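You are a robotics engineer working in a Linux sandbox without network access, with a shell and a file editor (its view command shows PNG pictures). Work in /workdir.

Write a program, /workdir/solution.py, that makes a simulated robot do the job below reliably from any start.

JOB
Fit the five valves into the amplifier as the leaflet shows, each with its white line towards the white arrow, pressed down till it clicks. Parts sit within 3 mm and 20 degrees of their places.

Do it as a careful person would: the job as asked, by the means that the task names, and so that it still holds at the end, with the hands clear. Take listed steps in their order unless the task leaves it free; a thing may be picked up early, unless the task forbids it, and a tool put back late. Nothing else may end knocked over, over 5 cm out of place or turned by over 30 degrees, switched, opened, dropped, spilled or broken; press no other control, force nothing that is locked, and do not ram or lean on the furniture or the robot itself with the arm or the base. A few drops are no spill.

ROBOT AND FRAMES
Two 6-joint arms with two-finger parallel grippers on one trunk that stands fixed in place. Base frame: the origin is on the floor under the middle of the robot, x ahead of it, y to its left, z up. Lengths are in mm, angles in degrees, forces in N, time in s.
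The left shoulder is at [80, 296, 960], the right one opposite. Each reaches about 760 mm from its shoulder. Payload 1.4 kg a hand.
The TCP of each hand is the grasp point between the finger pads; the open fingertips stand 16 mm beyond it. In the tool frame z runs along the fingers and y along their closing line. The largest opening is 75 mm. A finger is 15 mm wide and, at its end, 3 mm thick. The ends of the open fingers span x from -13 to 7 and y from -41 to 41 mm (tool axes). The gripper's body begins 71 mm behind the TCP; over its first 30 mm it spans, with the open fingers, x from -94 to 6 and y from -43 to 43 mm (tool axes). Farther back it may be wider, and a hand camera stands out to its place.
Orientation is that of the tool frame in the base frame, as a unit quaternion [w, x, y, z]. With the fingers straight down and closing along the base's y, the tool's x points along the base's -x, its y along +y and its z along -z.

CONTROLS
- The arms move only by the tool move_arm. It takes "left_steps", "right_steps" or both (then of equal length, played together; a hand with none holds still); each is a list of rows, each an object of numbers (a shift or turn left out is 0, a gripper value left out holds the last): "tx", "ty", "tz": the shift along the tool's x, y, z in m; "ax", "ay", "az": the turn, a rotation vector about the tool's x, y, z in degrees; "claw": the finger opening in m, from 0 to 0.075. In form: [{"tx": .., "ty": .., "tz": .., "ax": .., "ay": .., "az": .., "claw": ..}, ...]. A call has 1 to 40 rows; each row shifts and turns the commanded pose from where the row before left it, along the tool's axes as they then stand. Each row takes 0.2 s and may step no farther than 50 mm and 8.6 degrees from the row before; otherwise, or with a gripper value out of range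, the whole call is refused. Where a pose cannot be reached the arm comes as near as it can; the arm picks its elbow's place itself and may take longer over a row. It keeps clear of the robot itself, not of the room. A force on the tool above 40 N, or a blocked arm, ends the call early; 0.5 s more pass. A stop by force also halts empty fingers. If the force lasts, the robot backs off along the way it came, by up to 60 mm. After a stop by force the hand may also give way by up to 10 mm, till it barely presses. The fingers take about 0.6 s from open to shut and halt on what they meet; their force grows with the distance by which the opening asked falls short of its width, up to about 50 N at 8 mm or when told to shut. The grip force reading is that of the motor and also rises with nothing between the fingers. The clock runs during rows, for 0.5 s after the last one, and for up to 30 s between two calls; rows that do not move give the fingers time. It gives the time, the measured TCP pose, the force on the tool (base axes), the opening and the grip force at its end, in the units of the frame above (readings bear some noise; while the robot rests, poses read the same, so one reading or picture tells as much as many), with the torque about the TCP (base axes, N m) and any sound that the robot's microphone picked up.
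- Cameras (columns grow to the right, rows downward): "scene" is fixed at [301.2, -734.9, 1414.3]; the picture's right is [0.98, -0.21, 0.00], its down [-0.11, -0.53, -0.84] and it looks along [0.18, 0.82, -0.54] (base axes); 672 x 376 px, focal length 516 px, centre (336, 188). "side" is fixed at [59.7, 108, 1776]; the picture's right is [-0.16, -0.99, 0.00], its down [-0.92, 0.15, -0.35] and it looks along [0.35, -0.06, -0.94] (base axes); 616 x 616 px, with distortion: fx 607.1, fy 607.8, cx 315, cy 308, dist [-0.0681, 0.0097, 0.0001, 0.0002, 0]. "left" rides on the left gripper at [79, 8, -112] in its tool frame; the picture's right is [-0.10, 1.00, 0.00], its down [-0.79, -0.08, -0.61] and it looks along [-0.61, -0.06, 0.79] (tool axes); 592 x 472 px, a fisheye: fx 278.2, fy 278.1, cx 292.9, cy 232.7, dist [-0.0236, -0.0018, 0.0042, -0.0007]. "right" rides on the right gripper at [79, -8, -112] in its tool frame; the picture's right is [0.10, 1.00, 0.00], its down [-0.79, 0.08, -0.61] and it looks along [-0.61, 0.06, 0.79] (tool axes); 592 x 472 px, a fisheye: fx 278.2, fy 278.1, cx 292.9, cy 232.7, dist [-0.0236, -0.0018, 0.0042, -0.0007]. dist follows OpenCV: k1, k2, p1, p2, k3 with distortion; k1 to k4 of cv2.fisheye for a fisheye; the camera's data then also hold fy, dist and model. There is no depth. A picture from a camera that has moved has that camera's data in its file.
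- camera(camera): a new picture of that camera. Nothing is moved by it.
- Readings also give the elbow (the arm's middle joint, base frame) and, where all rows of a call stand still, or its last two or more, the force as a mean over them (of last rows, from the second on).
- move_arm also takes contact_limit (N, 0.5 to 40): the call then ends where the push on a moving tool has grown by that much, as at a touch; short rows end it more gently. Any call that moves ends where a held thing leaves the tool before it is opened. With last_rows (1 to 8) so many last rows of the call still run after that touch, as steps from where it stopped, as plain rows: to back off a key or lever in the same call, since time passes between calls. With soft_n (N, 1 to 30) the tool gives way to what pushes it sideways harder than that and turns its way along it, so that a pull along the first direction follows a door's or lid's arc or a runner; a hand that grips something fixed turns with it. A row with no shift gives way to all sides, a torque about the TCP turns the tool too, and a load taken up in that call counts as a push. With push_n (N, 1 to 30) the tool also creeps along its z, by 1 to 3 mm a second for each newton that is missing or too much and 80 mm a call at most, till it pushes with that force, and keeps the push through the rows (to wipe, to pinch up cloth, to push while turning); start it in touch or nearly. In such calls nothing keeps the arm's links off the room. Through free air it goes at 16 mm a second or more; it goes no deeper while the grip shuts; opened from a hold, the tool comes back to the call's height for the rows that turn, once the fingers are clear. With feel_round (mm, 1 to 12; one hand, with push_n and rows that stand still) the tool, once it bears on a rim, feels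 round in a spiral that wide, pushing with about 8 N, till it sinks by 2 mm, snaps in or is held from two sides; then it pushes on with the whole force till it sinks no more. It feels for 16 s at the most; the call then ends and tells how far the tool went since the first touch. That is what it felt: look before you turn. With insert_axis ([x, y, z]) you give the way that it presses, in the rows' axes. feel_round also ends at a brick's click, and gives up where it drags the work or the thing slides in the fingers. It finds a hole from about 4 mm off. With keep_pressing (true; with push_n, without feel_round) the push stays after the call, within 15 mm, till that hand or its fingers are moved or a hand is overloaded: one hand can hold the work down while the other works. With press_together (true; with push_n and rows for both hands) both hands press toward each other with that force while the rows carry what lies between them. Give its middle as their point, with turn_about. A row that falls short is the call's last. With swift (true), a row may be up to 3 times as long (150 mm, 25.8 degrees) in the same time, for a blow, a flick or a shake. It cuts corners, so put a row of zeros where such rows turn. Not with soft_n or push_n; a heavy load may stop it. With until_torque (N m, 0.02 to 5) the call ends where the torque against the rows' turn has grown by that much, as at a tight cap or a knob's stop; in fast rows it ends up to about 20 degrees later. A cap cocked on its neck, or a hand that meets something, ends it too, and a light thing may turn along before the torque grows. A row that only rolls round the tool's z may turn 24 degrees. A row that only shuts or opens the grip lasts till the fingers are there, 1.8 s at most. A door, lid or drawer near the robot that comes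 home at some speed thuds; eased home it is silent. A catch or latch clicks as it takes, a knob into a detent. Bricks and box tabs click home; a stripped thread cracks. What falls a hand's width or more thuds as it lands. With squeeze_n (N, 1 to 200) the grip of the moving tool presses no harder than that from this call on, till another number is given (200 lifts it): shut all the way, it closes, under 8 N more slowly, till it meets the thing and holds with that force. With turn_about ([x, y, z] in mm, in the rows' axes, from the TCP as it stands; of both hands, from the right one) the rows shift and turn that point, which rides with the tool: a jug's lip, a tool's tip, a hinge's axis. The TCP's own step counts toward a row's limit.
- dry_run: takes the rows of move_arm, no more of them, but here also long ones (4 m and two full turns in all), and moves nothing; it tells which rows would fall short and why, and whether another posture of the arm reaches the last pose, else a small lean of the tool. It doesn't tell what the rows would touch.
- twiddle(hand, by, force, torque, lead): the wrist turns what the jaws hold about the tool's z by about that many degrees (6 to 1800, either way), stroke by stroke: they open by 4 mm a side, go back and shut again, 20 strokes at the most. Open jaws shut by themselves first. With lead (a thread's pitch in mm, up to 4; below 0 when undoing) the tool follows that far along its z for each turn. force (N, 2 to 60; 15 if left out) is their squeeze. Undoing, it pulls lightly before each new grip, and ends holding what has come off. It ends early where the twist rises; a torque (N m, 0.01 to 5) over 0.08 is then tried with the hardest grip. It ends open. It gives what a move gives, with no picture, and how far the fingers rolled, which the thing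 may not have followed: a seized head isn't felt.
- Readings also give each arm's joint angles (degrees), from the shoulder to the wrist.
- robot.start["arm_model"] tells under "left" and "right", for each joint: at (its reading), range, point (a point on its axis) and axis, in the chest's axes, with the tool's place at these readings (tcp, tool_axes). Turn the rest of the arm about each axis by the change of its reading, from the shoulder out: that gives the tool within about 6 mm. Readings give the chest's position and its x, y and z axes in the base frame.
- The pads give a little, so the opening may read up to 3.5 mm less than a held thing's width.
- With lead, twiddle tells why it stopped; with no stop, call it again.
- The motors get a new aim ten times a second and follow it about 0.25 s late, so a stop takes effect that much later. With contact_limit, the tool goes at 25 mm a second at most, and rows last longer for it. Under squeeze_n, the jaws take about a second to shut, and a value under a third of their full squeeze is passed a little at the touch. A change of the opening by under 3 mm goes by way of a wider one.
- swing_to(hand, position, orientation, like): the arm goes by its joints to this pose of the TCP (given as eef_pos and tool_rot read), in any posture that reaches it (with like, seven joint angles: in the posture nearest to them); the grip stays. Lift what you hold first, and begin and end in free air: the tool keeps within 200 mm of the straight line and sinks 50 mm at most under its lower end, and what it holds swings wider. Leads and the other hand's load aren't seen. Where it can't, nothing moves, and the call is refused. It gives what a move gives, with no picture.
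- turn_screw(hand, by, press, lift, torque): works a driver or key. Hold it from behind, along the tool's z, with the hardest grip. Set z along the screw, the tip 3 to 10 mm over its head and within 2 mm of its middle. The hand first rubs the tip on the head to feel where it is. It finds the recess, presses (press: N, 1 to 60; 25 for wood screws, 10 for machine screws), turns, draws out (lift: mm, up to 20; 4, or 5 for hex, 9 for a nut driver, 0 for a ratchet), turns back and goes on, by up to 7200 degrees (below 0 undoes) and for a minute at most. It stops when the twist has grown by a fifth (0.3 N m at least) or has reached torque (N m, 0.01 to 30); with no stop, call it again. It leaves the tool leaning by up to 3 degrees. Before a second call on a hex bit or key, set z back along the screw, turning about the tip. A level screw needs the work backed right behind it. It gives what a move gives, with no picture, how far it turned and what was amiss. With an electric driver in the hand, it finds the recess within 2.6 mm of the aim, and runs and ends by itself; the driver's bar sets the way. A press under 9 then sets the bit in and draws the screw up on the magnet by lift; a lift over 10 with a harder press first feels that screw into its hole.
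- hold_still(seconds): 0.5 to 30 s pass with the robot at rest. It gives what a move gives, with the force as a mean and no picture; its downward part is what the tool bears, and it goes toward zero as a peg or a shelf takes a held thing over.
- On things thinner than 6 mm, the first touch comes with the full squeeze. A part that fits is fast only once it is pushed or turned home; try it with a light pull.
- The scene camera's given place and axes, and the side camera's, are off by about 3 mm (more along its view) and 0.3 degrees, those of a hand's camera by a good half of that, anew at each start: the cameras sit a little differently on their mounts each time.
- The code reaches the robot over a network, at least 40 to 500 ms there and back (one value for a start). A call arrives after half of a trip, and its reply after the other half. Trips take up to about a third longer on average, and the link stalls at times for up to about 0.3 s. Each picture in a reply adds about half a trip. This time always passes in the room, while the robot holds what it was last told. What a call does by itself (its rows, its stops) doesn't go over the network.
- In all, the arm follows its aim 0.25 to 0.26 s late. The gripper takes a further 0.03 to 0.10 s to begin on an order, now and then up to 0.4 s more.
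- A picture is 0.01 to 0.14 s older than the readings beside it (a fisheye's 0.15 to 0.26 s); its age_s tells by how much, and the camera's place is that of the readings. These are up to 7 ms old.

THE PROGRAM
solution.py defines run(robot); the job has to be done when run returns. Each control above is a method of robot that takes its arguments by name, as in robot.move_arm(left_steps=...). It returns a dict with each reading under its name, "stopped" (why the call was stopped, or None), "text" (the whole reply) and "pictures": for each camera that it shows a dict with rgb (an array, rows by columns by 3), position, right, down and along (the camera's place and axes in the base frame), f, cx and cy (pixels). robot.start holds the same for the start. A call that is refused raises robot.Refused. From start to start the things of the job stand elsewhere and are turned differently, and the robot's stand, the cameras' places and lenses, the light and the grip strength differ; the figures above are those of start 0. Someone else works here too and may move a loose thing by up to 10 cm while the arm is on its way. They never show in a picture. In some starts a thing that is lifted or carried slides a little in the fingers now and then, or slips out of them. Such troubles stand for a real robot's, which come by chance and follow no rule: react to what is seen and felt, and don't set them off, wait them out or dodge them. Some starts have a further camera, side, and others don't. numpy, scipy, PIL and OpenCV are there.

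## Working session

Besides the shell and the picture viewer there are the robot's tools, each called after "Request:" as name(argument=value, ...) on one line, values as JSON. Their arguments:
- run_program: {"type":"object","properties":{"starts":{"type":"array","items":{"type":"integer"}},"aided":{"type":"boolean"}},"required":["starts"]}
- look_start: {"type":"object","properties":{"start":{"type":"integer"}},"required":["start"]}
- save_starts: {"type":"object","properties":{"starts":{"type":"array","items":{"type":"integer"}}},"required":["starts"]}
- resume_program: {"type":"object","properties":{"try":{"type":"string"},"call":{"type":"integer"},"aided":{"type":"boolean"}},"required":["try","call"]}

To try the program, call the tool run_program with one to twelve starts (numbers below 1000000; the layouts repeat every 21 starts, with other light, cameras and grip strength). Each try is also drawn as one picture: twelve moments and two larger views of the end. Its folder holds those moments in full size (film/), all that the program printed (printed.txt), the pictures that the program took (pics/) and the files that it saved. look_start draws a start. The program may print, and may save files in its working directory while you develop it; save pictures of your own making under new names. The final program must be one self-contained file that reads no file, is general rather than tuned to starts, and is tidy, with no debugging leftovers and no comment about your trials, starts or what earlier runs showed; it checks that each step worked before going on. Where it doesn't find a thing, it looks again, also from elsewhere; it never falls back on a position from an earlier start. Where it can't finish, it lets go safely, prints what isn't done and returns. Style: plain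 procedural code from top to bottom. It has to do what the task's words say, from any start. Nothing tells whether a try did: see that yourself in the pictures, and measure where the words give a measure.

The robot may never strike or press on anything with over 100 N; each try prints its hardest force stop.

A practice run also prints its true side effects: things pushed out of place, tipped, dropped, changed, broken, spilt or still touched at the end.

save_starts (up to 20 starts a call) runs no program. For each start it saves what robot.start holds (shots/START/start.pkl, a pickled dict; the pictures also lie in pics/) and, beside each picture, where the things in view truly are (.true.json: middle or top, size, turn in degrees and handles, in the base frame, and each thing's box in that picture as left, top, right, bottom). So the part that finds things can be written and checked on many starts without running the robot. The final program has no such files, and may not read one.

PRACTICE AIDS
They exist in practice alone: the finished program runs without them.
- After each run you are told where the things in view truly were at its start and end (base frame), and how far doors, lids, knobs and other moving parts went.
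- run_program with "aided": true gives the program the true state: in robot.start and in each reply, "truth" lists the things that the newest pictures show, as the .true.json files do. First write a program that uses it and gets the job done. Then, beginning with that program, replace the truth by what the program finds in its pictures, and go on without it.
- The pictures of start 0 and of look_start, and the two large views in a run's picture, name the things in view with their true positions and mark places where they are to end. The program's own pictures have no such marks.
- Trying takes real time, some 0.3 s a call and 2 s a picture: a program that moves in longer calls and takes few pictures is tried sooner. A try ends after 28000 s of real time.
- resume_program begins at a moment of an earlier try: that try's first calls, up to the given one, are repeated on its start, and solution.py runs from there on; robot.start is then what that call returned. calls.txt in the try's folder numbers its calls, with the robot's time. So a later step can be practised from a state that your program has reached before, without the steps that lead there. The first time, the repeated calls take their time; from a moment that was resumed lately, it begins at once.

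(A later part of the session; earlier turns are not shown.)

View /workdir/m_scene.png

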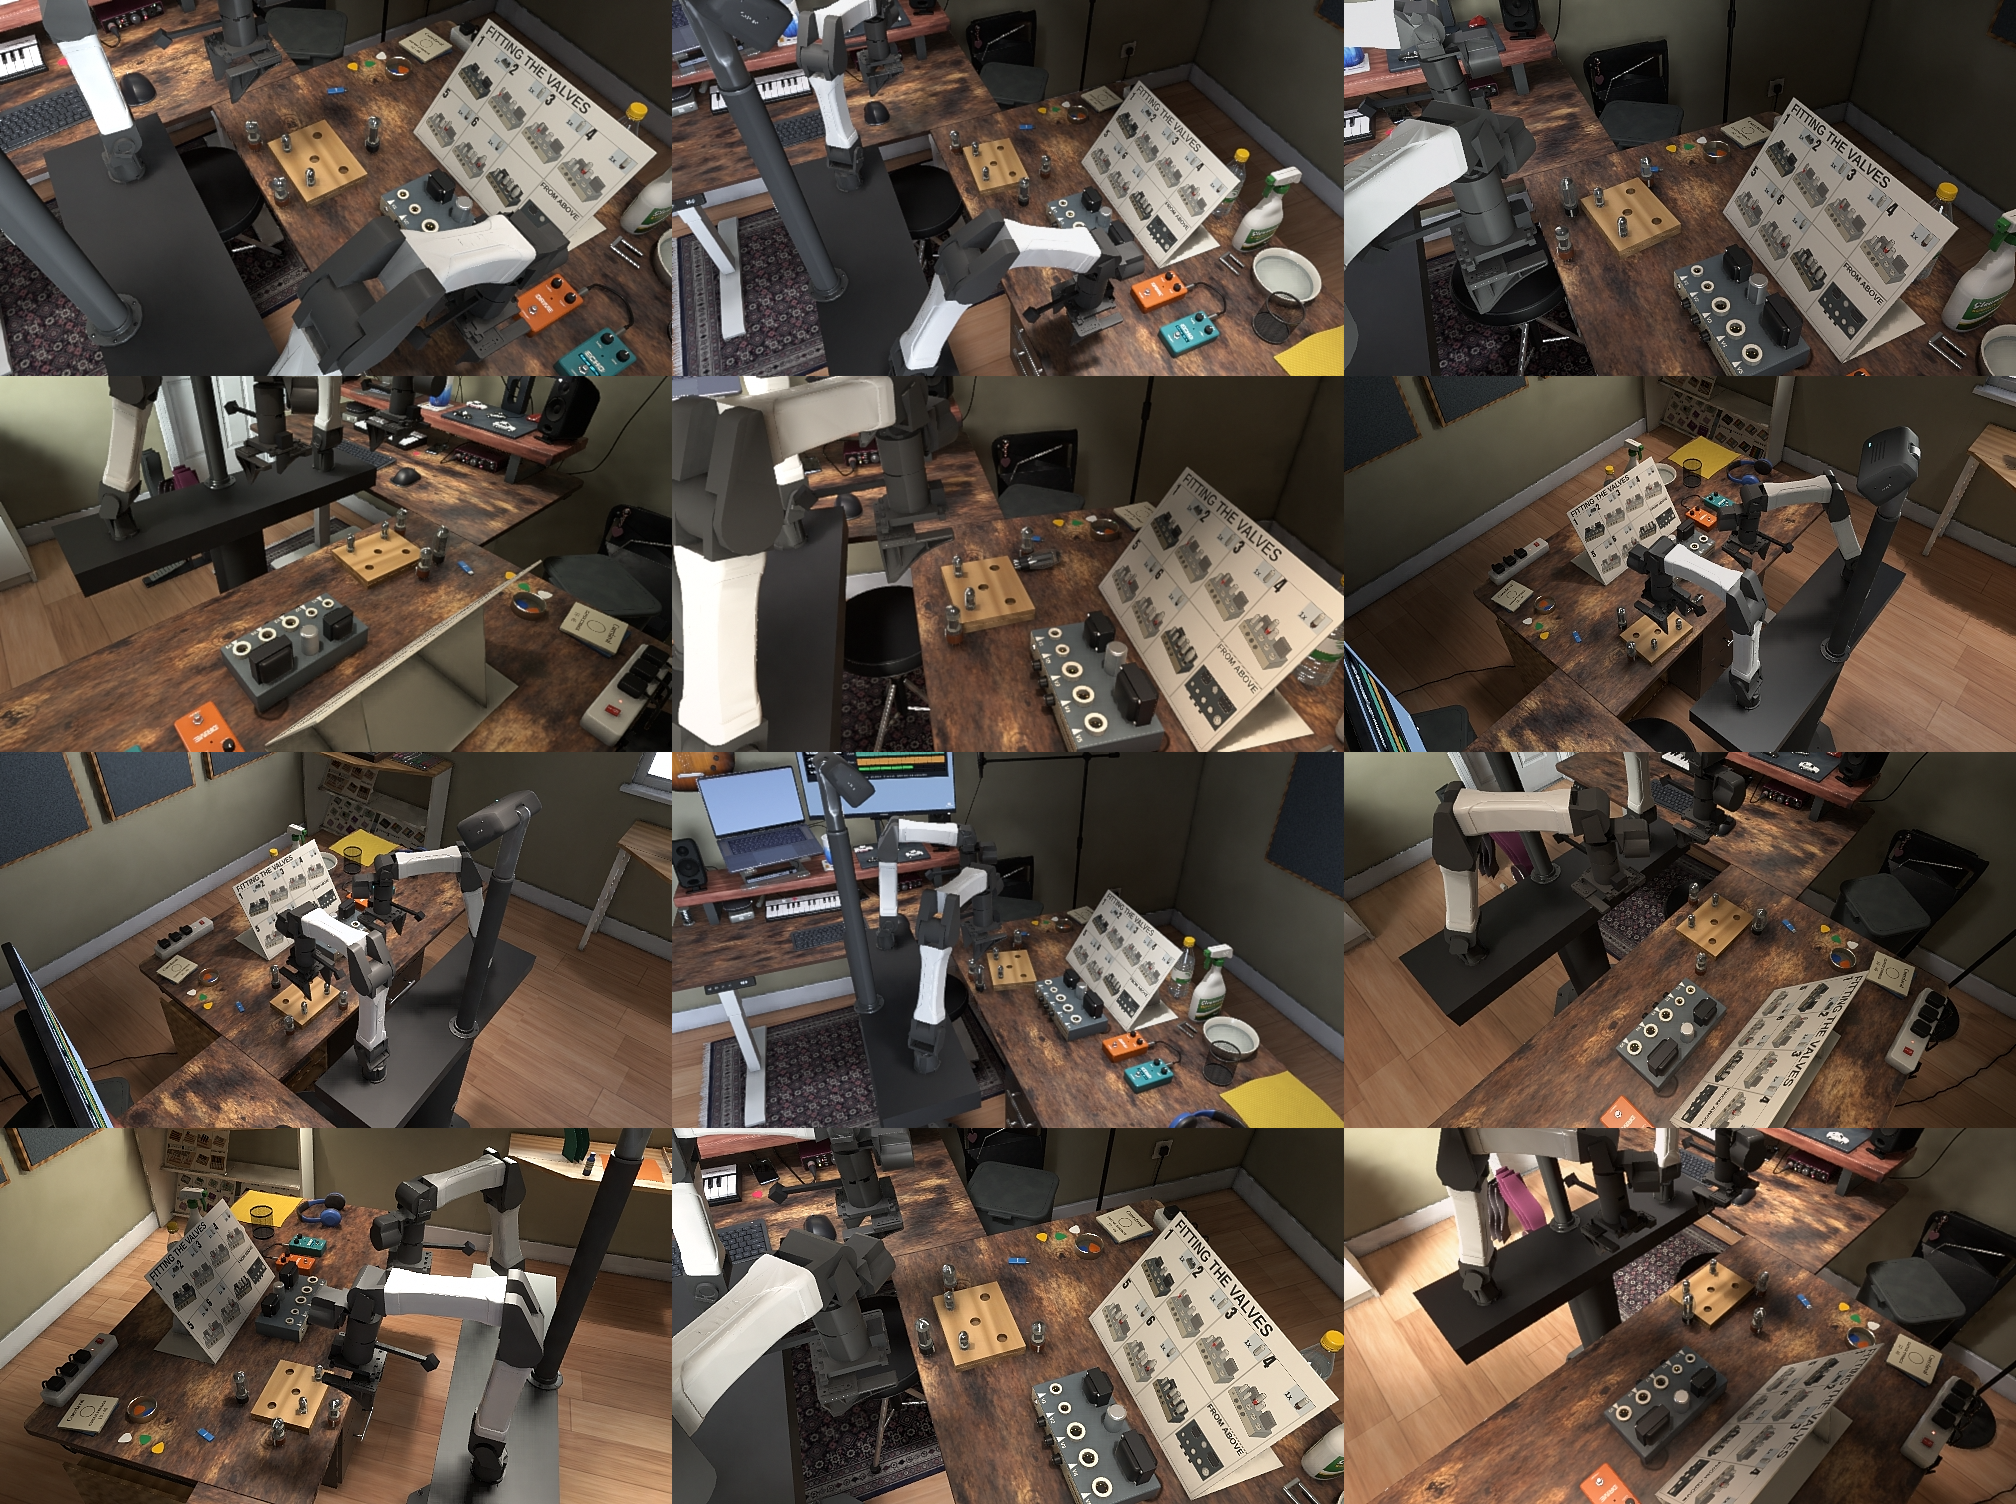

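View /workdir/m_leaf.png

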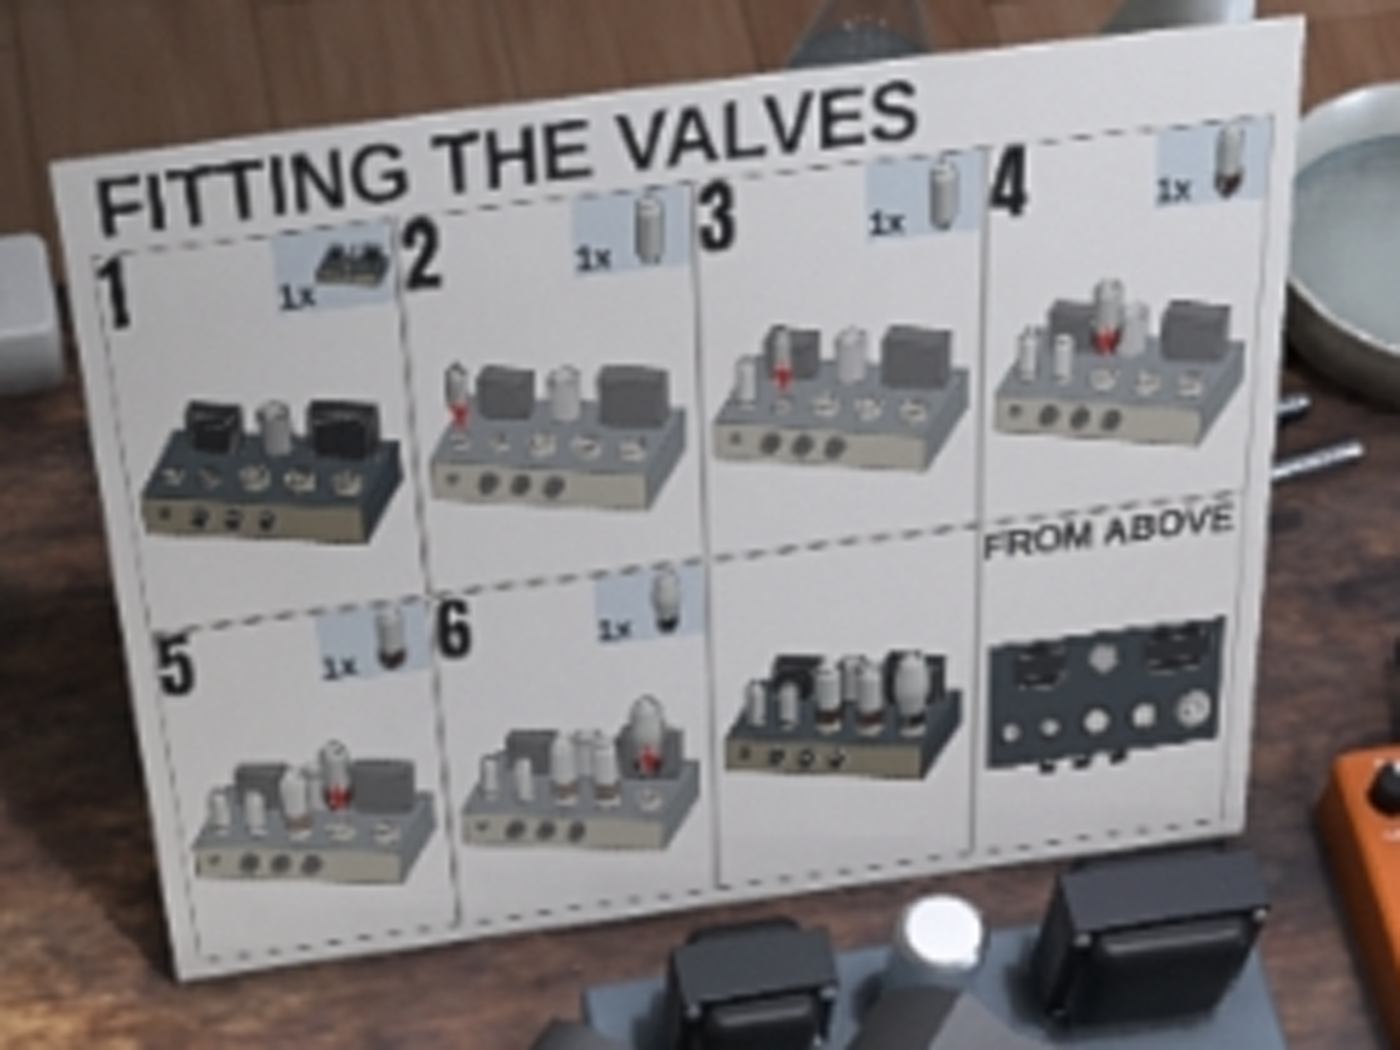

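```bash
cd /workdir; python3 - <<'E'
import pickle,numpy as np,cv2
D=[pickle.load(open(f'/workdir/shots/{s}/start.pkl','rb')) for s in range(40)]
for s,d in enumerate(D[:24]):
    p=d['pictures']
    print(s,p['side']['position'],p['side']['along'],p['side']['f'],p['side']['rgb'].shape,'|',p['left']['f'],p['left']['cx'],p['left']['cy'],p['left']['rgb'].shape,p['right']['f'],p['left']['dist'], d['left_tool_rot'],d['right_tool_rot'])
ims=[D[s]['pictures']['side']['rgb'] for s in (1,2,3,5,6,21)]
cv2.imwrite('/workdir/m_side.png',np.vstack([np.hstack(ims[i*3:i*3+3]) for i in range(2)])[:,:,::-1])
E
```

```text
0 [  59.7  108.  1776. ] [ 0.35   -0.0576 -0.935 ] 607.1 (616, 616, 3) | 278.2 292.9 232.7 (472, 592, 3) 278.2 [-0.0236 -0.0018  0.0042 -0.0007] [0.004, 0.004, 1.0, 0.002] [-0.004, -0.008, 1.0, 0.005]
1 [  77.3  -77.6 2152.9] [ 0.2542  0.0991 -0.9621] 774.6 (616, 616, 3) | 278.2 292.9 232.7 (472, 592, 3) 278.2 [-0.0236 -0.0018  0.0042 -0.0007] [0.002, 0.003, 1.0, -0.006] [0.001, -0.007, 1.0, 0.004]
2 [ 280.9 -140.3 1860.7] [ 0.1215  0.2298 -0.9656] 530.2 (616, 616, 3) | 278.2 292.9 232.7 (472, 592, 3) 278.2 [-0.0236 -0.0018  0.0042 -0.0007] [-0.003, -0.005, 1.0, 0.003] [0.0, -0.003, 1.0, -0.005]
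3 [ 203.9   85.3 1822.9] [ 0.2758  0.0173 -0.9611] 684.6 (616, 616, 3) | 278.2 292.9 232.7 (472, 592, 3) 278.2 [-0.0236 -0.0018  0.0042 -0.0007] [-0.003, 0.001, 1.0, -0.006] [-0.001, -0.009, 1.0, 0.0]
4 [ 254.6   56.3 1842.6] [ 0.1562 -0.0054 -0.9877] 701.8 (616, 616, 3) | 278.2 292.9 232.7 (472, 592, 3) 278.2 [-0.0236 -0.0018  0.0042 -0.0007] [0.002, 0.003, 1.0, 0.003] [-0.003, -0.009, 1.0, 0.004]
5 [ 144.3   60.2 1867.9] [ 0.2285  0.0631 -0.9715] 521.5 (616, 616, 3) | 278.2 292.9 232.7 (472, 592, 3) 278.2 [-0.0236 -0.0018  0.0042 -0.0007] [-0.004, -0.005, 1.0, 0.004] [-0.001, -0.007, 1.0, 0.001]
6 [ 287.7 -114.7 1789.3] [ 0.1892  0.2719 -0.9436] 522.7 (616, 616, 3) | 278.2 292.9 232.7 (472, 592, 3) 278.2 [-0.0236 -0.0018  0.0042 -0.0007] [0.002, 0.005, 1.0, 0.005] [-0.003, -0.008, 1.0, 0.005]
7 [ 478.1   13.7 1864.3] [-0.0879  0.0273 -0.9958] 573.0 (616, 616, 3) | 278.2 292.9 232.7 (472, 592, 3) 278.2 [-0.0236 -0.0018  0.0042 -0.0007] [-0.001, 0.002, 1.0, -0.004] [-0.001, -0.009, 1.0, 0.0]
8 [  63.5    3.9 1799.8] [ 0.3236  0.0231 -0.9459] 692.2 (616, 616, 3) | 278.2 292.9 232.7 (472, 592, 3) 278.2 [-0.0236 -0.0018  0.0042 -0.0007] [0.001, 0.003, 1.0, 0.0] [0.002, -0.009, 1.0, 0.0]
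9 [  79.3 -291.6 2118.8] [ 0.2607  0.3141 -0.9129] 705.1 (616, 616, 3) | 278.2 292.9 232.7 (472, 592, 3) 278.2 [-0.0236 -0.0018  0.0042 -0.0007] [0.002, 0.003, 1.0, 0.003] [-0.005, -0.01, 1.0, 0.004]
10 [ 256.2   55.2 1849.2] [ 0.209   0.0076 -0.9779] 666.1 (616, 616, 3) | 278.2 292.9 232.7 (472, 592, 3) 278.2 [-0.0236 -0.0018  0.0042 -0.0007] [-0.008, 0.002, 1.0, -0.004] [-0.003, -0.005, 1.0, 0.003]
11 [ 218.8  -54.7 2153.9] [ 0.2462  0.0586 -0.9674] 774.6 (616, 616, 3) | 278.2 292.9 232.7 (472, 592, 3) 278.2 [-0.0236 -0.0018  0.0042 -0.0007] [0.002, 0.002, 1.0, 0.004] [-0.002, -0.01, 1.0, 0.002]
12 [  18.   821.  1826.9] [ 0.386  -0.6104 -0.6917] 774.6 (616, 616, 3) | 278.2 292.9 232.7 (472, 592, 3) 278.2 [-0.0236 -0.0018  0.0042 -0.0007] [-0.003, 0.001, 1.0, -0.003] [0.0, -0.009, 1.0, -0.002]
13 [ 211.7  -49.3 1834.9] [ 0.2142  0.0582 -0.9751] 676.2 (616, 616, 3) | 278.2 292.9 232.7 (472, 592, 3) 278.2 [-0.0236 -0.0018  0.0042 -0.0007] [0.001, 0.004, 1.0, 0.005] [-0.005, -0.009, 1.0, 0.004]
14 [ 160.3  139.5 1864.7] [ 0.2418 -0.0537 -0.9688] 609.7 (616, 616, 3) | 278.2 292.9 232.7 (472, 592, 3) 278.2 [-0.0236 -0.0018  0.0042 -0.0007] [0.001, -0.004, 1.0, 0.002] [0.0, -0.002, 1.0, 0.0]
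15 [ 498.9   17.3 1888. ] [-0.1136  0.0258 -0.9932] 523.5 (616, 616, 3) | 278.2 292.9 232.7 (472, 592, 3) 278.2 [-0.0236 -0.0018  0.0042 -0.0007] [-0.003, -0.007, 1.0, 0.005] [-0.004, -0.006, 1.0, 0.003]
16 [ 492.2 -369.  2101.4] [-0.0668  0.3346 -0.94  ] 774.6 (616, 616, 3) | 278.2 292.9 232.7 (472, 592, 3) 278.2 [-0.0236 -0.0018  0.0042 -0.0007] [0.001, 0.002, 1.0, 0.005] [0.001, -0.004, 1.0, -0.004]
17 [  55.7   40.1 1767.3] [ 0.3895 -0.0129 -0.9209] 745.3 (616, 616, 3) | 278.2 292.9 232.7 (472, 592, 3) 278.2 [-0.0236 -0.0018  0.0042 -0.0007] [-0.001, 0.002, 1.0, 0.0] [-0.001, -0.008, 1.0, 0.001]
18 [ 291.3  244.8 1813.6] [ 0.2066 -0.1928 -0.9592] 540.4 (616, 616, 3) | 278.2 292.9 232.7 (472, 592, 3) 278.2 [-0.0236 -0.0018  0.0042 -0.0007] [0.001, 0.002, 1.0, 0.004] [-0.004, -0.008, 1.0, 0.004]
19 [ 210.8 -192.3 1780.4] [ 0.1688  0.2522 -0.9529] 508.7 (616, 616, 3) | 278.2 292.9 232.7 (472, 592, 3) 278.2 [-0.0236 -0.0018  0.0042 -0.0007] [-0.003, 0.003, 1.0, -0.005] [0.0, -0.002, 1.0, -0.002]
20 [ 132.   -62.6 1791.7] [ 0.3383  0.1114 -0.9344] 622.8 (616, 616, 3) | 278.2 292.9 232.7 (472, 592, 3) 278.2 [-0.0236 -0.0018  0.0042 -0.0007] [0.002, 0.002, 1.0, 0.005] [-0.004, -0.008, 1.0, 0.004]
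21 [ 121.7   77.4 1799.9] [ 0.2724 -0.0306 -0.9617] 605.5 (616, 616, 3) | 278.2 292.9 232.7 (472, 592, 3) 278.2 [-0.0236 -0.0018  0.0042 -0.0007] [0.0, 0.004, 1.0, -0.002] [-0.004, -0.009, 1.0, 0.005]
22 [ -83.2 -106.8 2097.9] [ 0.4164  0.1404 -0.8983] 774.6 (616, 616, 3) | 278.2 292.9 232.7 (472, 592, 3) 278.2 [-0.0236 -0.0018  0.0042 -0.0007] [0.001, 0.003, 1.0, -0.006] [0.0, -0.008, 1.0, 0.004]
23 [ 546.7   69.6 1879.4] [-0.1164  0.0825 -0.9898] 505.5 (616, 616, 3) | 278.2 292.9 232.7 (472, 592, 3) 278.2 [-0.0236 -0.0018  0.0042 -0.0007] [0.001, 0.002, 1.0, -0.004] [0.0, -0.003, 1.0, -0.005]
```

View /workdir/m_side.png

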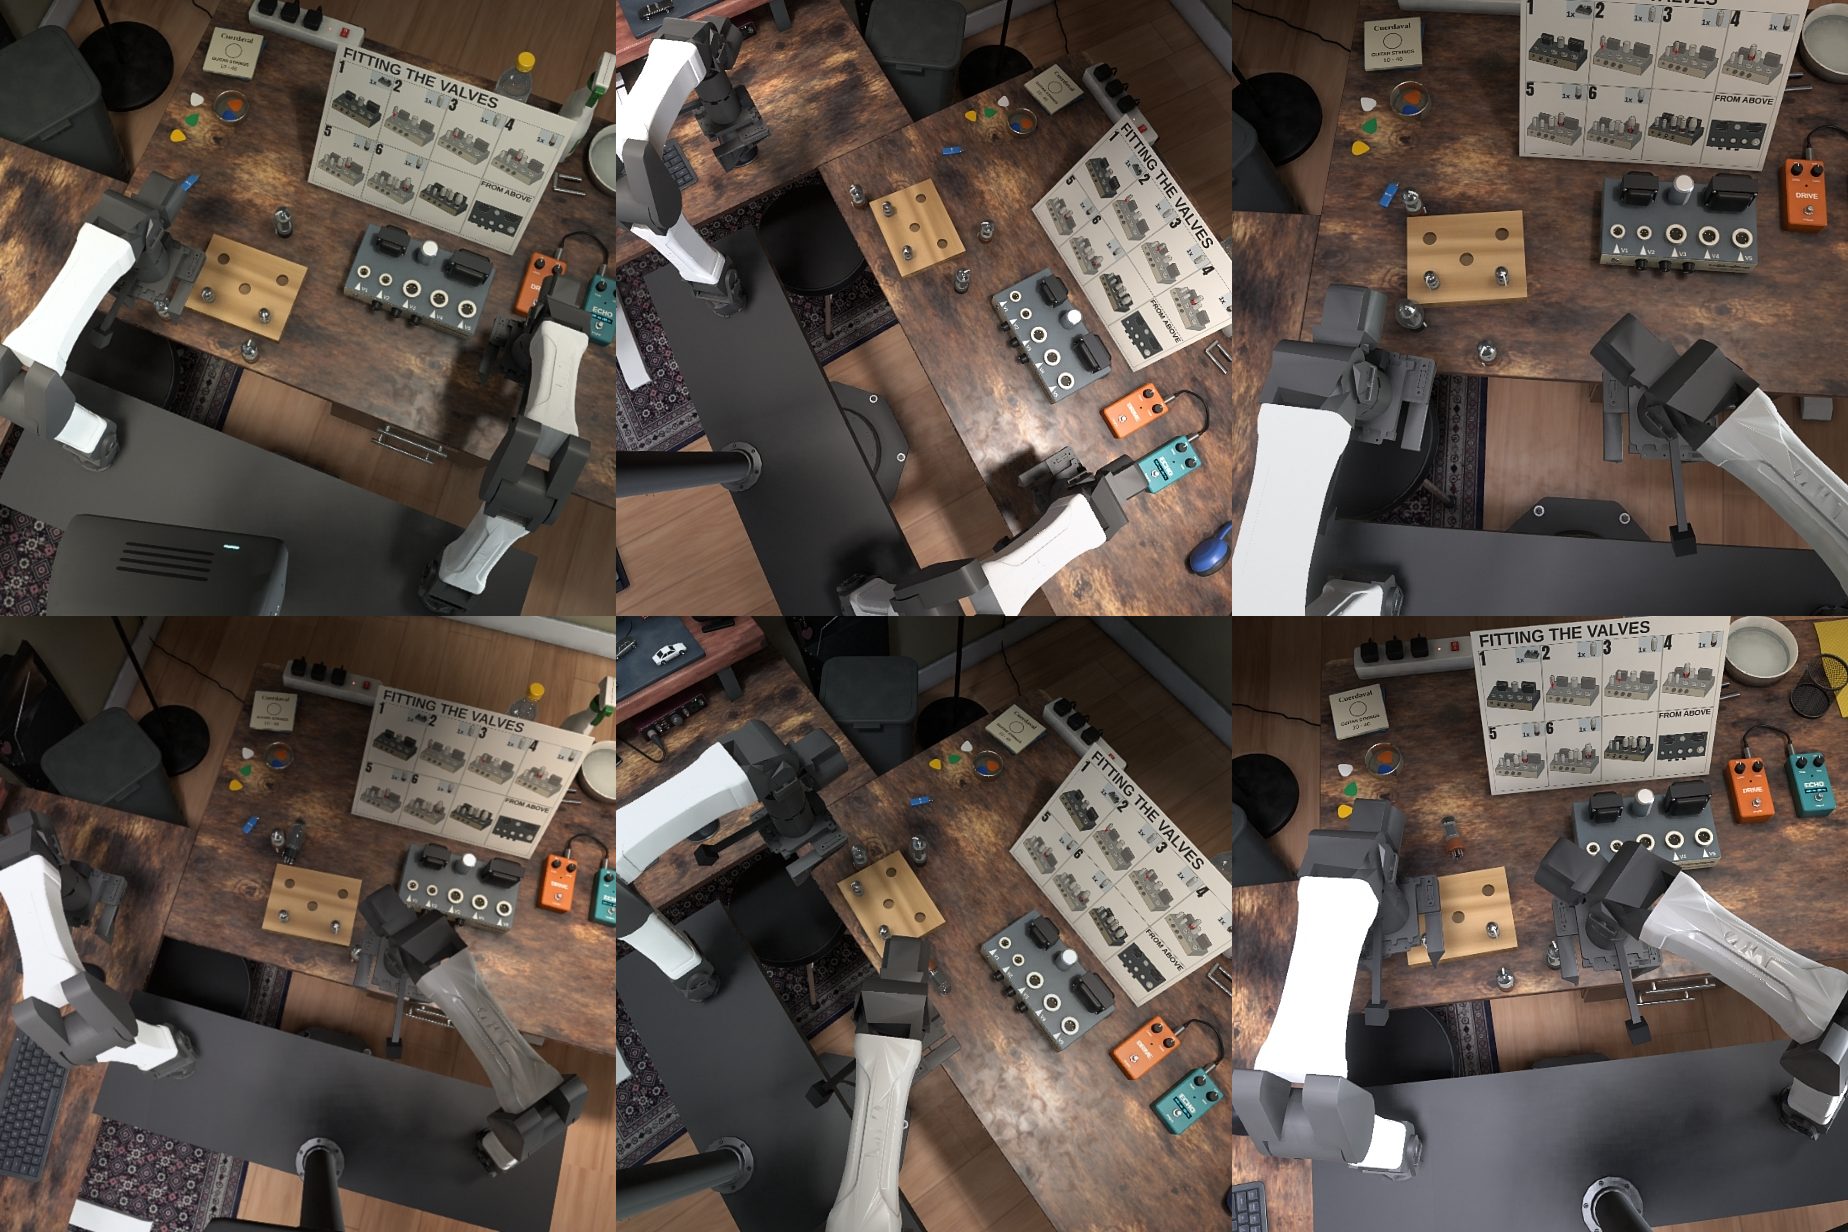

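```bash
cd /workdir; pip list 2>/dev/null | head -40; which gcc g++ cc clang; cat > kin.py <<'E'
import numpy as np, pickle
from scipy.spatial.transform import Rotation as Rot
def rot(axis,deg):
    return Rot.from_rotvec(np.radians(deg)*np.asarray(axis,float)/np.linalg.norm(axis)).as_matrix()
J=[0,1,3,4,5,6]
def fk(m,q,chest=(0,0,960)):
    R=np.eye(3);t=np.zeros(3);pts=[];ax=[]
    for j,a in zip(J,q):
        p=R@m['point'][j]+t;w=R@m['axis'][j];w=w/np.linalg.norm(w)
        pts.append(p+chest);ax.append(w)
        Q=rot(w,a-m['at'][j]);R=Q@R;t=Q@(t-p)+p
    return R@m['tcp']+t+chest,R@np.array(m['tool_axes']).T,np.array(pts),np.array(ax)
if __name__=='__main__':
    np.set_printoptions(precision=2,suppress=True,linewidth=150)
    for s in (0,1,2):
        d=pickle.load(open(f'shots/{s}/start.pkl','rb'))
        for h in ('left','right'):
            m=d['arm_model'][h]
            p,R,pts,ax=fk(m,[0,0,90,0,90,0])
            print(s,h,p,R.ravel());print(pts.ravel());print(ax.ravel())
E
python3 kin.py
```

```text
0 left [ 565.32  299.92 1240.  ] [-0.  0.  1. -0.  1. -0. -1. -0. -0.]
[  60.    300.    919.1    79.98  299.93  960.     80.    300.01 1223.98  325.    299.98 1284.03  399.04  299.93 1323.54  434.3   299.97 1284.06]
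[ 0.  0. -1.  0.  1.  0.  0.  1.  0.  0.  1.  0.  0.  0.  1. -1.  0.  0.]
0 right [ 565.37 -299.98 1240.04] [-0. -0.  1.  0.  1.  0. -1.  0. -0.]
[  60.   -300.    919.1    79.96 -299.97  960.     80.   -300.01 1223.97  325.03 -299.94 1284.05  399.01 -300.   1323.54  434.33 -300.02 1284.05]
[ 0.  0.  1. -0.  1.  0. -0.  1.  0. -0.  1.  0.  0.  0. -1.  1.  0. -0.]
1 left [ 565.26  299.99 1240.03] [-0. -0.  1.  0.  1.  0. -1.  0.  0.]
[  60.    300.    919.1    80.    300.    960.     80.03  300.03 1224.    324.97  299.99 1284.01  398.93  299.97 1323.51  434.27  300.05 1284.01]
[ 0.  0. -1. -0.  1.  0. -0.  1.  0. -0.  1.  0.  0.  0.  1. -1. -0. -0.]
1 right [ 565.31 -299.99 1240.06] [ 0. -0.  1. -0.  1.  0. -1. -0.  0.]
[  60.   -300.    919.1    80.   -300.    960.     79.95 -299.99 1224.04  324.94 -299.97 1284.03  398.97 -299.96 1323.58  434.24 -300.01 1284.06]
[ 0.  0.  1. -0.  1.  0. -0.  1. -0. -0.  1.  0.  0.  0. -1.  1.  0.  0.]
2 left [ 565.33  300.01 1240.05] [ 0. -0.  1.  0.  1.  0. -1.  0.  0.]
[  60.    300.    919.1    79.98  299.91  960.     79.94  299.97 1224.01  325.    299.95 1284.    399.03  299.97 1323.48  434.31  300.03 1284.01]
[ 0.  0. -1.  0.  1.  0.  0.  1.  0.  0.  1. -0. -0.  0.  1. -1. -0. -0.]
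2 right [ 565.33 -299.96 1239.97] [ 0. -0.  1. -0.  1.  0. -1. -0.  0.]
[  60.   -300.    919.1    80.   -299.98  960.     79.99 -299.95 1223.95  325.04 -299.97 1284.03  399.07 -300.03 1323.48  434.35 -300.   1283.95]
[ 0.  0.  1. -0.  1.  0. -0.  1. -0. -0.  1. -0.  0.  0. -1.  1.  0.  0.]which: no gcc in (/usr/local/sbin:/usr/local/bin:/usr/sbin:/usr/bin:/sbin:/bin)
which: no g++ in (/usr/local/sbin:/usr/local/bin:/usr/sbin:/usr/bin:/sbin:/bin)
which: no cc in (/usr/local/sbin:/usr/local/bin:/usr/sbin:/usr/bin:/sbin:/bin)
which: no clang in (/usr/local/sbin:/usr/local/bin:/usr/sbin:/usr/bin:/sbin:/bin)
```

```bash
cd /workdir; python3 -c "
import pkgutil; print([m.name for m in pkgutil.iter_modules() if 'site-packages' in str(m.module_finder)])"; cat > kin.py <<'E'
import numpy as np, pickle
from scipy.spatial.transform import Rotation as Rot
def rx(a):
    c,s=np.cos(np.radians(a)),np.sin(np.radians(a));return np.array([[1,0,0],[0,c,-s],[0,s,c]])
def ry(a):
    c,s=np.cos(np.radians(a)),np.sin(np.radians(a));return np.array([[c,0,s],[0,1,0],[-s,0,c]])
def rz(a):
    c,s=np.cos(np.radians(a)),np.sin(np.radians(a));return np.array([[c,-s,0],[s,c,0],[0,0,1]])
SG={'left':1,'right':-1}
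def fk(h,q):
    s=SG[h]
    R=rz(-s*q[0]);p=np.array([60,300*s,960.])+R@[20,0,0];P=[p]
    R=R@ry(q[1]);p=p+R@[0,0,264];P.append(p)
    R=R@ry(q[2]-90);p=p+R@[245,0,60];P.append(p)
    R=R@ry(q[3]);p=p+R@[74,0,0];P.append(p)
    R=R@rz(s*(q[4]-90))@rx(-s*q[5]);p=p+R@[166.3,0,-44]
    return p,R@ry(90),np.array(P)
def ik(h,p,R):
    s=SG[h]
    w=p-166.3*R[:,2]-44*R[:,0]-[60,300*s,960]
    az=np.degrees(np.arctan2(w[1],w[0]))
    M=rz(-az)@R@ry(-90)
    pitch=np.degrees(np.arctan2(-M[2,0],M[0,0]));yaw=np.degrees(np.arcsin(np.clip(M[1,0],-1,1)))
    N=rz(-yaw)@ry(-pitch)@M
    roll=np.degrees(np.arctan2(N[2,1],N[1,1]))
    r=np.hypot(w[0],w[1])-20-74*np.cos(np.radians(pitch));z=w[2]+74*np.sin(np.radians(pitch))
    d=np.hypot(r,z);L=np.hypot(245,60)
    if d>264+L or d<40: return None
    a=np.degrees(np.arctan2(r,z)-np.arccos((264**2+d*d-L*L)/(2*264*d)))
    b=180-np.degrees(np.arccos((264**2+L*L-d*d)/(2*264*L)))+np.degrees(np.arctan2(60,245))
    return np.array([-s*az,a,b,pitch-a-b+90,90+s*yaw,-s*roll])
LO=np.array([-148,-88,2,-88,2,-118]);HI=np.array([173,118,175,88,178,118])
def tool(psi,t,roll=0): return rz(psi)@ry(180-t)@rz(roll)
def margin(h,p,R):
    q=ik(h,np.array(p,float),R)
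    if q is None: return -99
    return min((q-LO).min(),(HI-q).min(),q[2]-14-10)
if __name__=='__main__':
    np.set_printoptions(precision=1,suppress=True,linewidth=150)
    for s in (0,1,2):
        d=pickle.load(open(f'shots/{s}/start.pkl','rb'))
        for h in ('left','right'):
            q=np.delete(d[h+'_joint angles'],2);p,R,P=fk(h,q)
            w,x,y,z=d[h+'_tool_rot'];R0=Rot.from_quat([x,y,z,w]).as_matrix()
            print(p,d[h+'_eef_pos'],np.abs(R-R0).max().round(4),q,ik(h,np.array(d[h+'_eef_pos']),R0))
    for name,h,p in [('V1 550,-150','right',(520,-60,845)),('V5','right',(520,-240,880)),('V1 600,-50','right',(570,40,845)),('V1 600,-50','left',(570,40,845)),('V3 600,-50','right',(570,-40,860)),('V1 650,-100','right',(620,-10,845)),('V3 650,-100','right',(620,-90,860)),('V5 650,-150','right',(620,-240,880)),('valve','left',(661,334,820)),('valve','left',(644,84,820)),('valve','left',(322,54,830)),('valve','left',(316,266,830)),('valve','left',(430,160,830))]:
        print(name,h,p)
        for t in (0,15,30,45,60,75,90):
            ok=[a for a in range(-180,180,5) if margin(h,p,tool(a,t))>3 and margin(h,np.array(p)+[0,0,40],tool(a,t))>3]
            segs=[];
            for a in ok:
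                if segs and a-segs[-1][1]==5: segs[-1][1]=a
                else: segs.append([a,a])
            print('   ',t,segs)
E
python3 kin.py
```

```text
['OpenGL', 'PIL', 'absl', 'etils', 'fsspec', 'glfw', 'importlib_resources', 'mujoco', 'numpy', 'scipy', 'typing_extensions', 'zipp']
[ 311.4  243.6 1030.7] [311.7, 243.2, 1030.6] 0.0022 [11.   7.  85.5 87.2 90.2 10.5] [11.1  7.  85.5 87.1 90.3 10.7]
[ 269.2  -18.5 1007.9] [269.4, -18.4, 1007.9] 0.0004 [47.8 24.9 67.8 87.2 89.3 46.9] [47.8 24.9 67.7 87.2 89.3 46.9]
[ 285.9  271.3 1007.5] [285.7, 271.4, 1007.4] 0.0007 [ 5.7 -0.2 98.5 81.4 89.3  5.4] [ 5.7 -0.2 98.6 81.4 89.3  5.4]
[ 396.8 -297.5  883.7] [396.6, -297.5, 883.2] 0.0017 [ 0.3 26.7 93.6 59.6 89.6 -0.6] [ 0.3 26.7 93.8 59.5 89.5 -0.5]
[ 177.5  527.6 1005.6] [177.6, 527.7, 1005.5] 0.0019 [-54.4   1.6  97.2  81.   90.5 -53.8] [-54.4   1.7  97.1  81.1  90.5 -53.8]
[ 397.  -304.6  882.5] [396.9, -304.4, 882.8] 0.0008 [-0.4 26.9 93.6 59.5 90.6 -0.7] [-0.4 26.9 93.6 59.5 90.6 -0.7]
V1 550,-150 right (520, -60, 845)
    0 [[-90, -90], [145, 145]]
    15 [[-10, 65]]
    30 [[-50, 105]]
    45 [[-50, 105]]
    60 [[-50, 105]]
    75 [[-45, 100]]
    90 [[-35, 0], [55, 90]]
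V5 right (520, -240, 880)
    0 [[-110, -70], [85, 125]]
    15 [[-90, 105]]
    30 [[-80, 95]]
    45 [[-75, 90]]
    60 [[-70, 85]]
    75 [[-65, 80]]
    90 [[-55, -30], [45, 70]]
V1 600,-50 right (570, 40, 845)
    0 []
    15 []
    30 []
    45 [[-10, 75]]
    60 [[-25, 90]]
    75 [[-30, 95]]
    90 [[-35, 100]]
V1 600,-50 left (570, 40, 845)
    0 []
    15 []
    30 [[-60, 10]]
    45 [[-85, 30]]
    60 [[-95, 40]]
    75 [[-95, 40]]
    90 [[-95, 40]]
V3 600,-50 right (570, -40, 860)
    0 []
    15 []
    30 [[0, 55]]
    45 [[-30, 85]]
    60 [[-40, 90]]
    75 [[-40, 95]]
    90 [[-40, 95]]
V1 650,-100 right (620, -10, 845)
    0 []
    15 []
    30 []
    45 [[-5, 60]]
    60 [[-25, 80]]
    75 [[-35, 90]]
    90 [[-40, 95]]
V3 650,-100 right (620, -90, 860)
    0 []
    15 []
    30 []
    45 [[-25, 65]]
    60 [[-40, 80]]
    75 [[-45, 85]]
    90 [[-45, 85]]
V5 650,-150 right (620, -240, 880)
    0 []
    15 []
    30 [[-25, 35]]
    45 [[-50, 65]]
    60 [[-60, 70]]
    75 [[-65, 75]]
    90 [[-60, 70]]
valve left (661, 334, 820)
    0 []
    15 []
    30 []
    45 [[-45, 55]]
    60 [[-55, 65]]
    75 [[-60, 70]]
    90 [[-65, 70]]
valve left (644, 84, 820)
    0 []
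    15 []
    30 []
    45 [[-60, 20]]
    60 [[-75, 35]]
    75 [[-85, 40]]
    90 [[-85, 45]]
valve left (322, 54, 830)
    0 [[-160, 75]]
    15 [[-155, 70]]
    30 [[-145, 60]]
    45 [[-135, 50]]
    60 [[-125, 40]]
    75 [[-115, -65], [-20, 25]]
    90 []
valve left (316, 266, 830)
    0 [[-130, 115]]
    15 [[-120, 105]]
    30 [[-110, 95]]
    45 [[-95, 80]]
    60 [[-80, -40], [25, 65]]
    75 [[-65, -50], [35, 50]]
    90 []
valve left (430, 160, 830)
    0 [[-140, 100]]
    15 [[-130, 90]]
    30 [[-125, 85]]
    45 [[-115, 75]]
    60 [[-105, 60]]
    75 [[-95, 50]]
    90 []
```

```bash
cd /workdir; mkdir -p exp; sed '/^if __name__/,$d' kin.py > exp/kin0.py; cat > exp/e1.py <<'E'
import time
np.set_printoptions(precision=1,suppress=True,linewidth=170)
def pose(r,h):
    w,x,y,z=r[h+'_tool_rot'];return np.array(r[h+'_eef_pos']),Rot.from_quat([x,y,z,w]).as_matrix()
def rows(p0,R0,p1,R1,mm=30,deg=6):
    rv=Rot.from_matrix(R0.T@R1).as_rotvec();n=int(max(1,np.ceil(np.linalg.norm(p1-p0)/mm),np.ceil(np.degrees(np.linalg.norm(rv))/deg)))
    out=[];R=R0
    for i in range(n):
        t=R.T@(p1-p0)/n/1000;a=np.degrees(rv)/n
        out.append(dict(tx=t[0],ty=t[1],tz=t[2],ax=a[0],ay=a[1],az=a[2]));R=R@Rot.from_rotvec(rv/n).as_matrix()
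    return out
LOG=[]
def run(robot):
    S={'r':robot.start}
    def show(tag,h,p1,R1):
        r=S['r'];p,R=pose(r,h)
        print(tag,h,'t',r['time_s'],'err',p-p1,np.degrees(Rot.from_matrix(R@R1.T).as_rotvec()),'F',r[h+'_ft_force'],'q',r[h+'_joint angles'],r['stopped'],list(r['pictures']))
    def go(h,p1,R1,**k):
        p1=np.array(p1,float);p,R=pose(S['r'],h)
        S['r']=robot.move_arm(**{h+'_steps':rows(p,R,p1,R1)},**k);show('go',h,p1,R1);LOG.append(S['r'])
    def snap(c):
        r=robot.camera(camera=c);LOG.append(r);return r
    go('right',(400,-200,1000),tool(0,30))
    print(S['r']['text'])
    p1=np.array([400,-200,1000.]);R1=tool(0,30)
    for i in range(3):
        S['r']=robot.move_arm(right_steps=[{}]);show('zero','right',p1,R1)
    for i in range(3):
        S['r']=robot.move_arm(right_steps=[{'ty':0.001}]);show('1mm','right',p1,R1)
    for i in range(2):
        S['r']=robot.move_arm(right_steps=[{'ty':0.005}]);show('5mm','right',p1,R1)
    print(snap('right')['text'])
    go('right',(500,-150,930),tool(0,45));snap('right')
    go('right',(500,-150,870),tool(0,45));snap('right')
    go('right',(500,-80,870),tool(20,45));snap('right');snap('scene');snap('side')
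    go('right',(480,-150,900),tool(0,20));snap('right')
    go('right',(400,-250,1000),tool(0,30))
    go('left',(400,240,950),tool(0,30));snap('left')
    go('left',(394,247,880),tool(0,30));snap('left')
    go('left',(394,247,828),tool(0,30));snap('left');snap('scene')
    go('left',(394,247,950),tool(0,30))
    go('left',(315,124,950),tool(-30,30));snap('left')
    go('left',(315,124,880),tool(-30,30));snap('left')
    go('left',(315,124,950),tool(-30,30))
    go('left',(560,198,950),tool(0,40));snap('left')
    go('left',(580,198,850),tool(0,40));snap('left')
    pickle.dump(LOG,open('log.pkl','wb'))
E
cat exp/kin0.py exp/e1.py > solution.py
```

```text
(no output)
```

Request:
run_program(starts=[0], aided=true)

```text
start 0: the program ran to its end; ended at 43 s after 38 calls; force stops 0; side effects: none; picture: runs/003_start0/film.png
truly, at the start (base frame, mm): small preamp valve middle [401.0, 137.0, 809.0], turned -61.0 degrees; small preamp valve middle [394.0, 247.0, 809.0], turned -116.0 degrees; brown based power valve middle [315.0, 124.0, 803.0], turned 92.0 degrees; brown based power valve middle [598.0, 198.0, 776.0], turned 101.0 degrees; tall rectifier valve middle [344.0, 37.0, 814.0], turned 103.0 degrees; valve rack middle [443.0, 198.0, 774.0], turned -86.0 degrees; valve amplifier middle [550.0, -150.0, 815.0], turned -90.0 degrees; memory stick middle [595.0, 335.0, 764.0], turned 70.0 degrees
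truly, at the end (base frame, mm): small preamp valve middle [401.0, 137.0, 809.0], turned -61.0 degrees; small preamp valve middle [394.0, 247.0, 809.0], turned -116.0 degrees; brown based power valve middle [315.0, 124.0, 803.0], turned 92.0 degrees; brown based power valve middle [598.0, 198.0, 776.0], turned 101.0 degrees; tall rectifier valve middle [344.0, 37.0, 814.0], turned 103.0 degrees; valve rack middle [443.0, 198.0, 774.0], turned -86.0 degrees; memory stick middle [595.0, 335.0, 764.0], turned 70.0 degrees; pick tin middle [770.0, 320.0, 772.0], turned 0.0 degrees; guitar pick middle [680.0, 399.0, 760.0], turned 0.0 degrees; guitar pick middle [785.0, 321.0, 764.0], turned -180.0 degrees; guitar pick middle [726.0, 387.0, 760.0], turned 70.0 degrees; valve amplifier middle [550.0, -150.0, 815.0], turned -90.0 degrees; guitar pick middle [771.0, 401.0, 760.0], turned 140.0 degrees; drive pedal footswitch middle [594.0, -365.0, 806.0], slid to -0.0 (shut 0.0, open 2.0); drive pedal middle [630.0, -365.0, 778.0], turned -90.0 degrees; amplifier leaflet middle [775.0, -90.0, 893.0], turned -90.0 degrees
truly, parts that move: drive pedal footswitch slides from 0 (shut) to 2 (open) mm: -0 at the start, -0 to -0 on the way, -0 at the end; drive gain knob turns from 0 (shut) to 270 (open) degrees: 135 at the start, 135 to 135 on the way, 135 at the end; drive tone knob turns from 0 (shut) to 270 (open) degrees: 135 at the start, 135 to 135 on the way, 135 at the end; echo pedal footswitch slides from 0 (shut) to 2 (open) mm: -0 at the start, -0 to -0 on the way, -0 at the end; echo time knob turns from 0 (shut) to 270 (open) degrees: 135 at the start, 135 to 135 on the way, 135 at the end; top pedestal drawer slides from 0 (shut) to 455 (open) mm: 0 at the start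, 0 to 0 on the way, 0 at the end
0.3, 99.0, 16.7] None []
zero right t 5.4 err [-0.4  2.1 -2.5] [0.  1.3 0. ] F [4.4, 2.0, 2.4] q [18.9, 2.0, 0.0, 100.3, 50.3, 99.0, 16.7] None []
1mm right t 6.5 err [-0.2  2.3 -2.5] [0.  1.2 0. ] F [3.9, 2.1, 2.2] q [19.0, 2.0, 0.0, 100.4, 50.2, 99.0, 16.7] None []
1mm right t 7.5 err [-0.6  3.  -2.3] [-0.   1.2  0.1] F [3.0, 2.2, 1.0] q [19.1, 2.0, 0.0, 100.4, 50.2, 99.0, 16.8] None []
1mm right t 8.6 err [-0.7  3.4 -2.4] [0.1 1.2 0.3] F [3.4, 0.1, 1.5] q [19.1, 2.0, 0.0, 100.4, 50.2, 99.0, 16.8] None []
5mm right t 9.6 err [-1.5  6.3 -2.3] [-0.   1.2  0.6] F [2.6, 0.4, 0.8] q [19.6, 2.0, 0.0, 100.4, 50.2, 99.1, 16.8] None []
5mm right t 10.7 err [-2.7 10.9 -2.5] [-0.   1.   0.9] F [-0.5, -1.6, 0.2] q [20.5, 2.0, 0.0, 100.4, 50.2, 99.4, 17.3] None []
taken
go right t 13.0 err [-0.4 -1.5  8.5] [ 0.7  0.3 -1. ] F [1.4, -1.1, 1.1] q [22.7, 15.8, 0.0, 104.5, 17.3, 106.0, 17.8] None []
go right t 15.0 err [ 3.4 -0.8  1.8] [-0.1 -0.3 -0.6] F [0.3, -0.7, 1.8] q [22.9, 22.3, 0.0, 112.4, 2.5, 106.5, 16.8] None []
go right t 17.1 err [-1.  -5.8 -4.7] [-0.7 -0.7 -1.5] F [-5.2, -2.7, 1.3] q [27.9, 25.8, 0.0, 109.5, -0.3, 97.3, 6.0] None []
go right t 20.7 err [12.9  9.2  4.4] [ 0.5 -3.4  3.1] F [-6.4, -2.6, -0.4] q [21.0, 31.9, 0.0, 81.3, 44.4, 96.7, 16.7] None []
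go right t 23.3 err [4.3 1.1 3.5] [-0.3  1.3 -2.1] F [3.8, 1.8, 2.6] q [9.9, 0.2, 0.0, 100.9, 50.7, 95.9, 10.4] None []
go left t 25.1 err [-10.    0.2  -6.3] [-0.5  3.9  0.1] F [3.5, -0.7, 0.5] q [11.2, 0.3, 0.0, 113.7, 40.2, 94.6, 10.4] None []
go left t 27.1 err [ 7.8 -3.  10.7] [-0.4 -2.4 -0.3] F [-0.3, -0.3, 2.1] q [10.7, 1.6, 0.0, 127.2, 19.2, 95.3, 8.9] None []
go left t 29.1 err [5.1 0.7 0.3] [ 0.2 -1.   0.2] F [-0.8, -0.8, 2.0] q [10.4, 10.0, 0.0, 133.9, 5.6, 95.6, 8.9] None []
go left t 32.0 err [ 5.7 -0.9 -9.7] [ 0.1 -1.2 -0.1] F [0.4, 0.0, -2.3] q [10.6, -1.7, 0.0, 118.0, 32.9, 95.6, 8.9] None []
go left t 33.8 err [0.9 0.4 5.4] [0.2 0.5 1. ] F [2.7, -2.6, 0.5] q [35.3, -8.5, 0.0, 120.2, 39.0, 93.1, 5.6] None []
go left t 35.7 err [-9.6  6.3  3.4] [1.3 1.4 0.2] F [0.1, 0.5, 2.4] q [35.7, -5.3, 0.0, 134.1, 23.1, 93.2, 5.1] None []
go left t 37.6 err [ 5.7 -3.7 -7.9] [-1.2 -1.5 -0.2] F [0.7, -0.7, -2.9] q [35.2, -8.7, 0.0, 124.3, 32.5, 92.4, 4.3] None []
go left t 40.3 err [-2.3 -5.7  8.3] [-0.2 -0.7 -2.4] F [-5.9, 1.0, -1.8] q [13.8, 26.2, 0.0, 83.8, 29.8, 97.3, 8.8] None []
go left t 42.5 err [-4.5  0.9  2.4] [0.2 1.5 0.2] F [0.5, -0.5, 1.3] q [12.9, 37.6, 0.0, 89.6, 15.0, 98.3, 10.2] None []
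```

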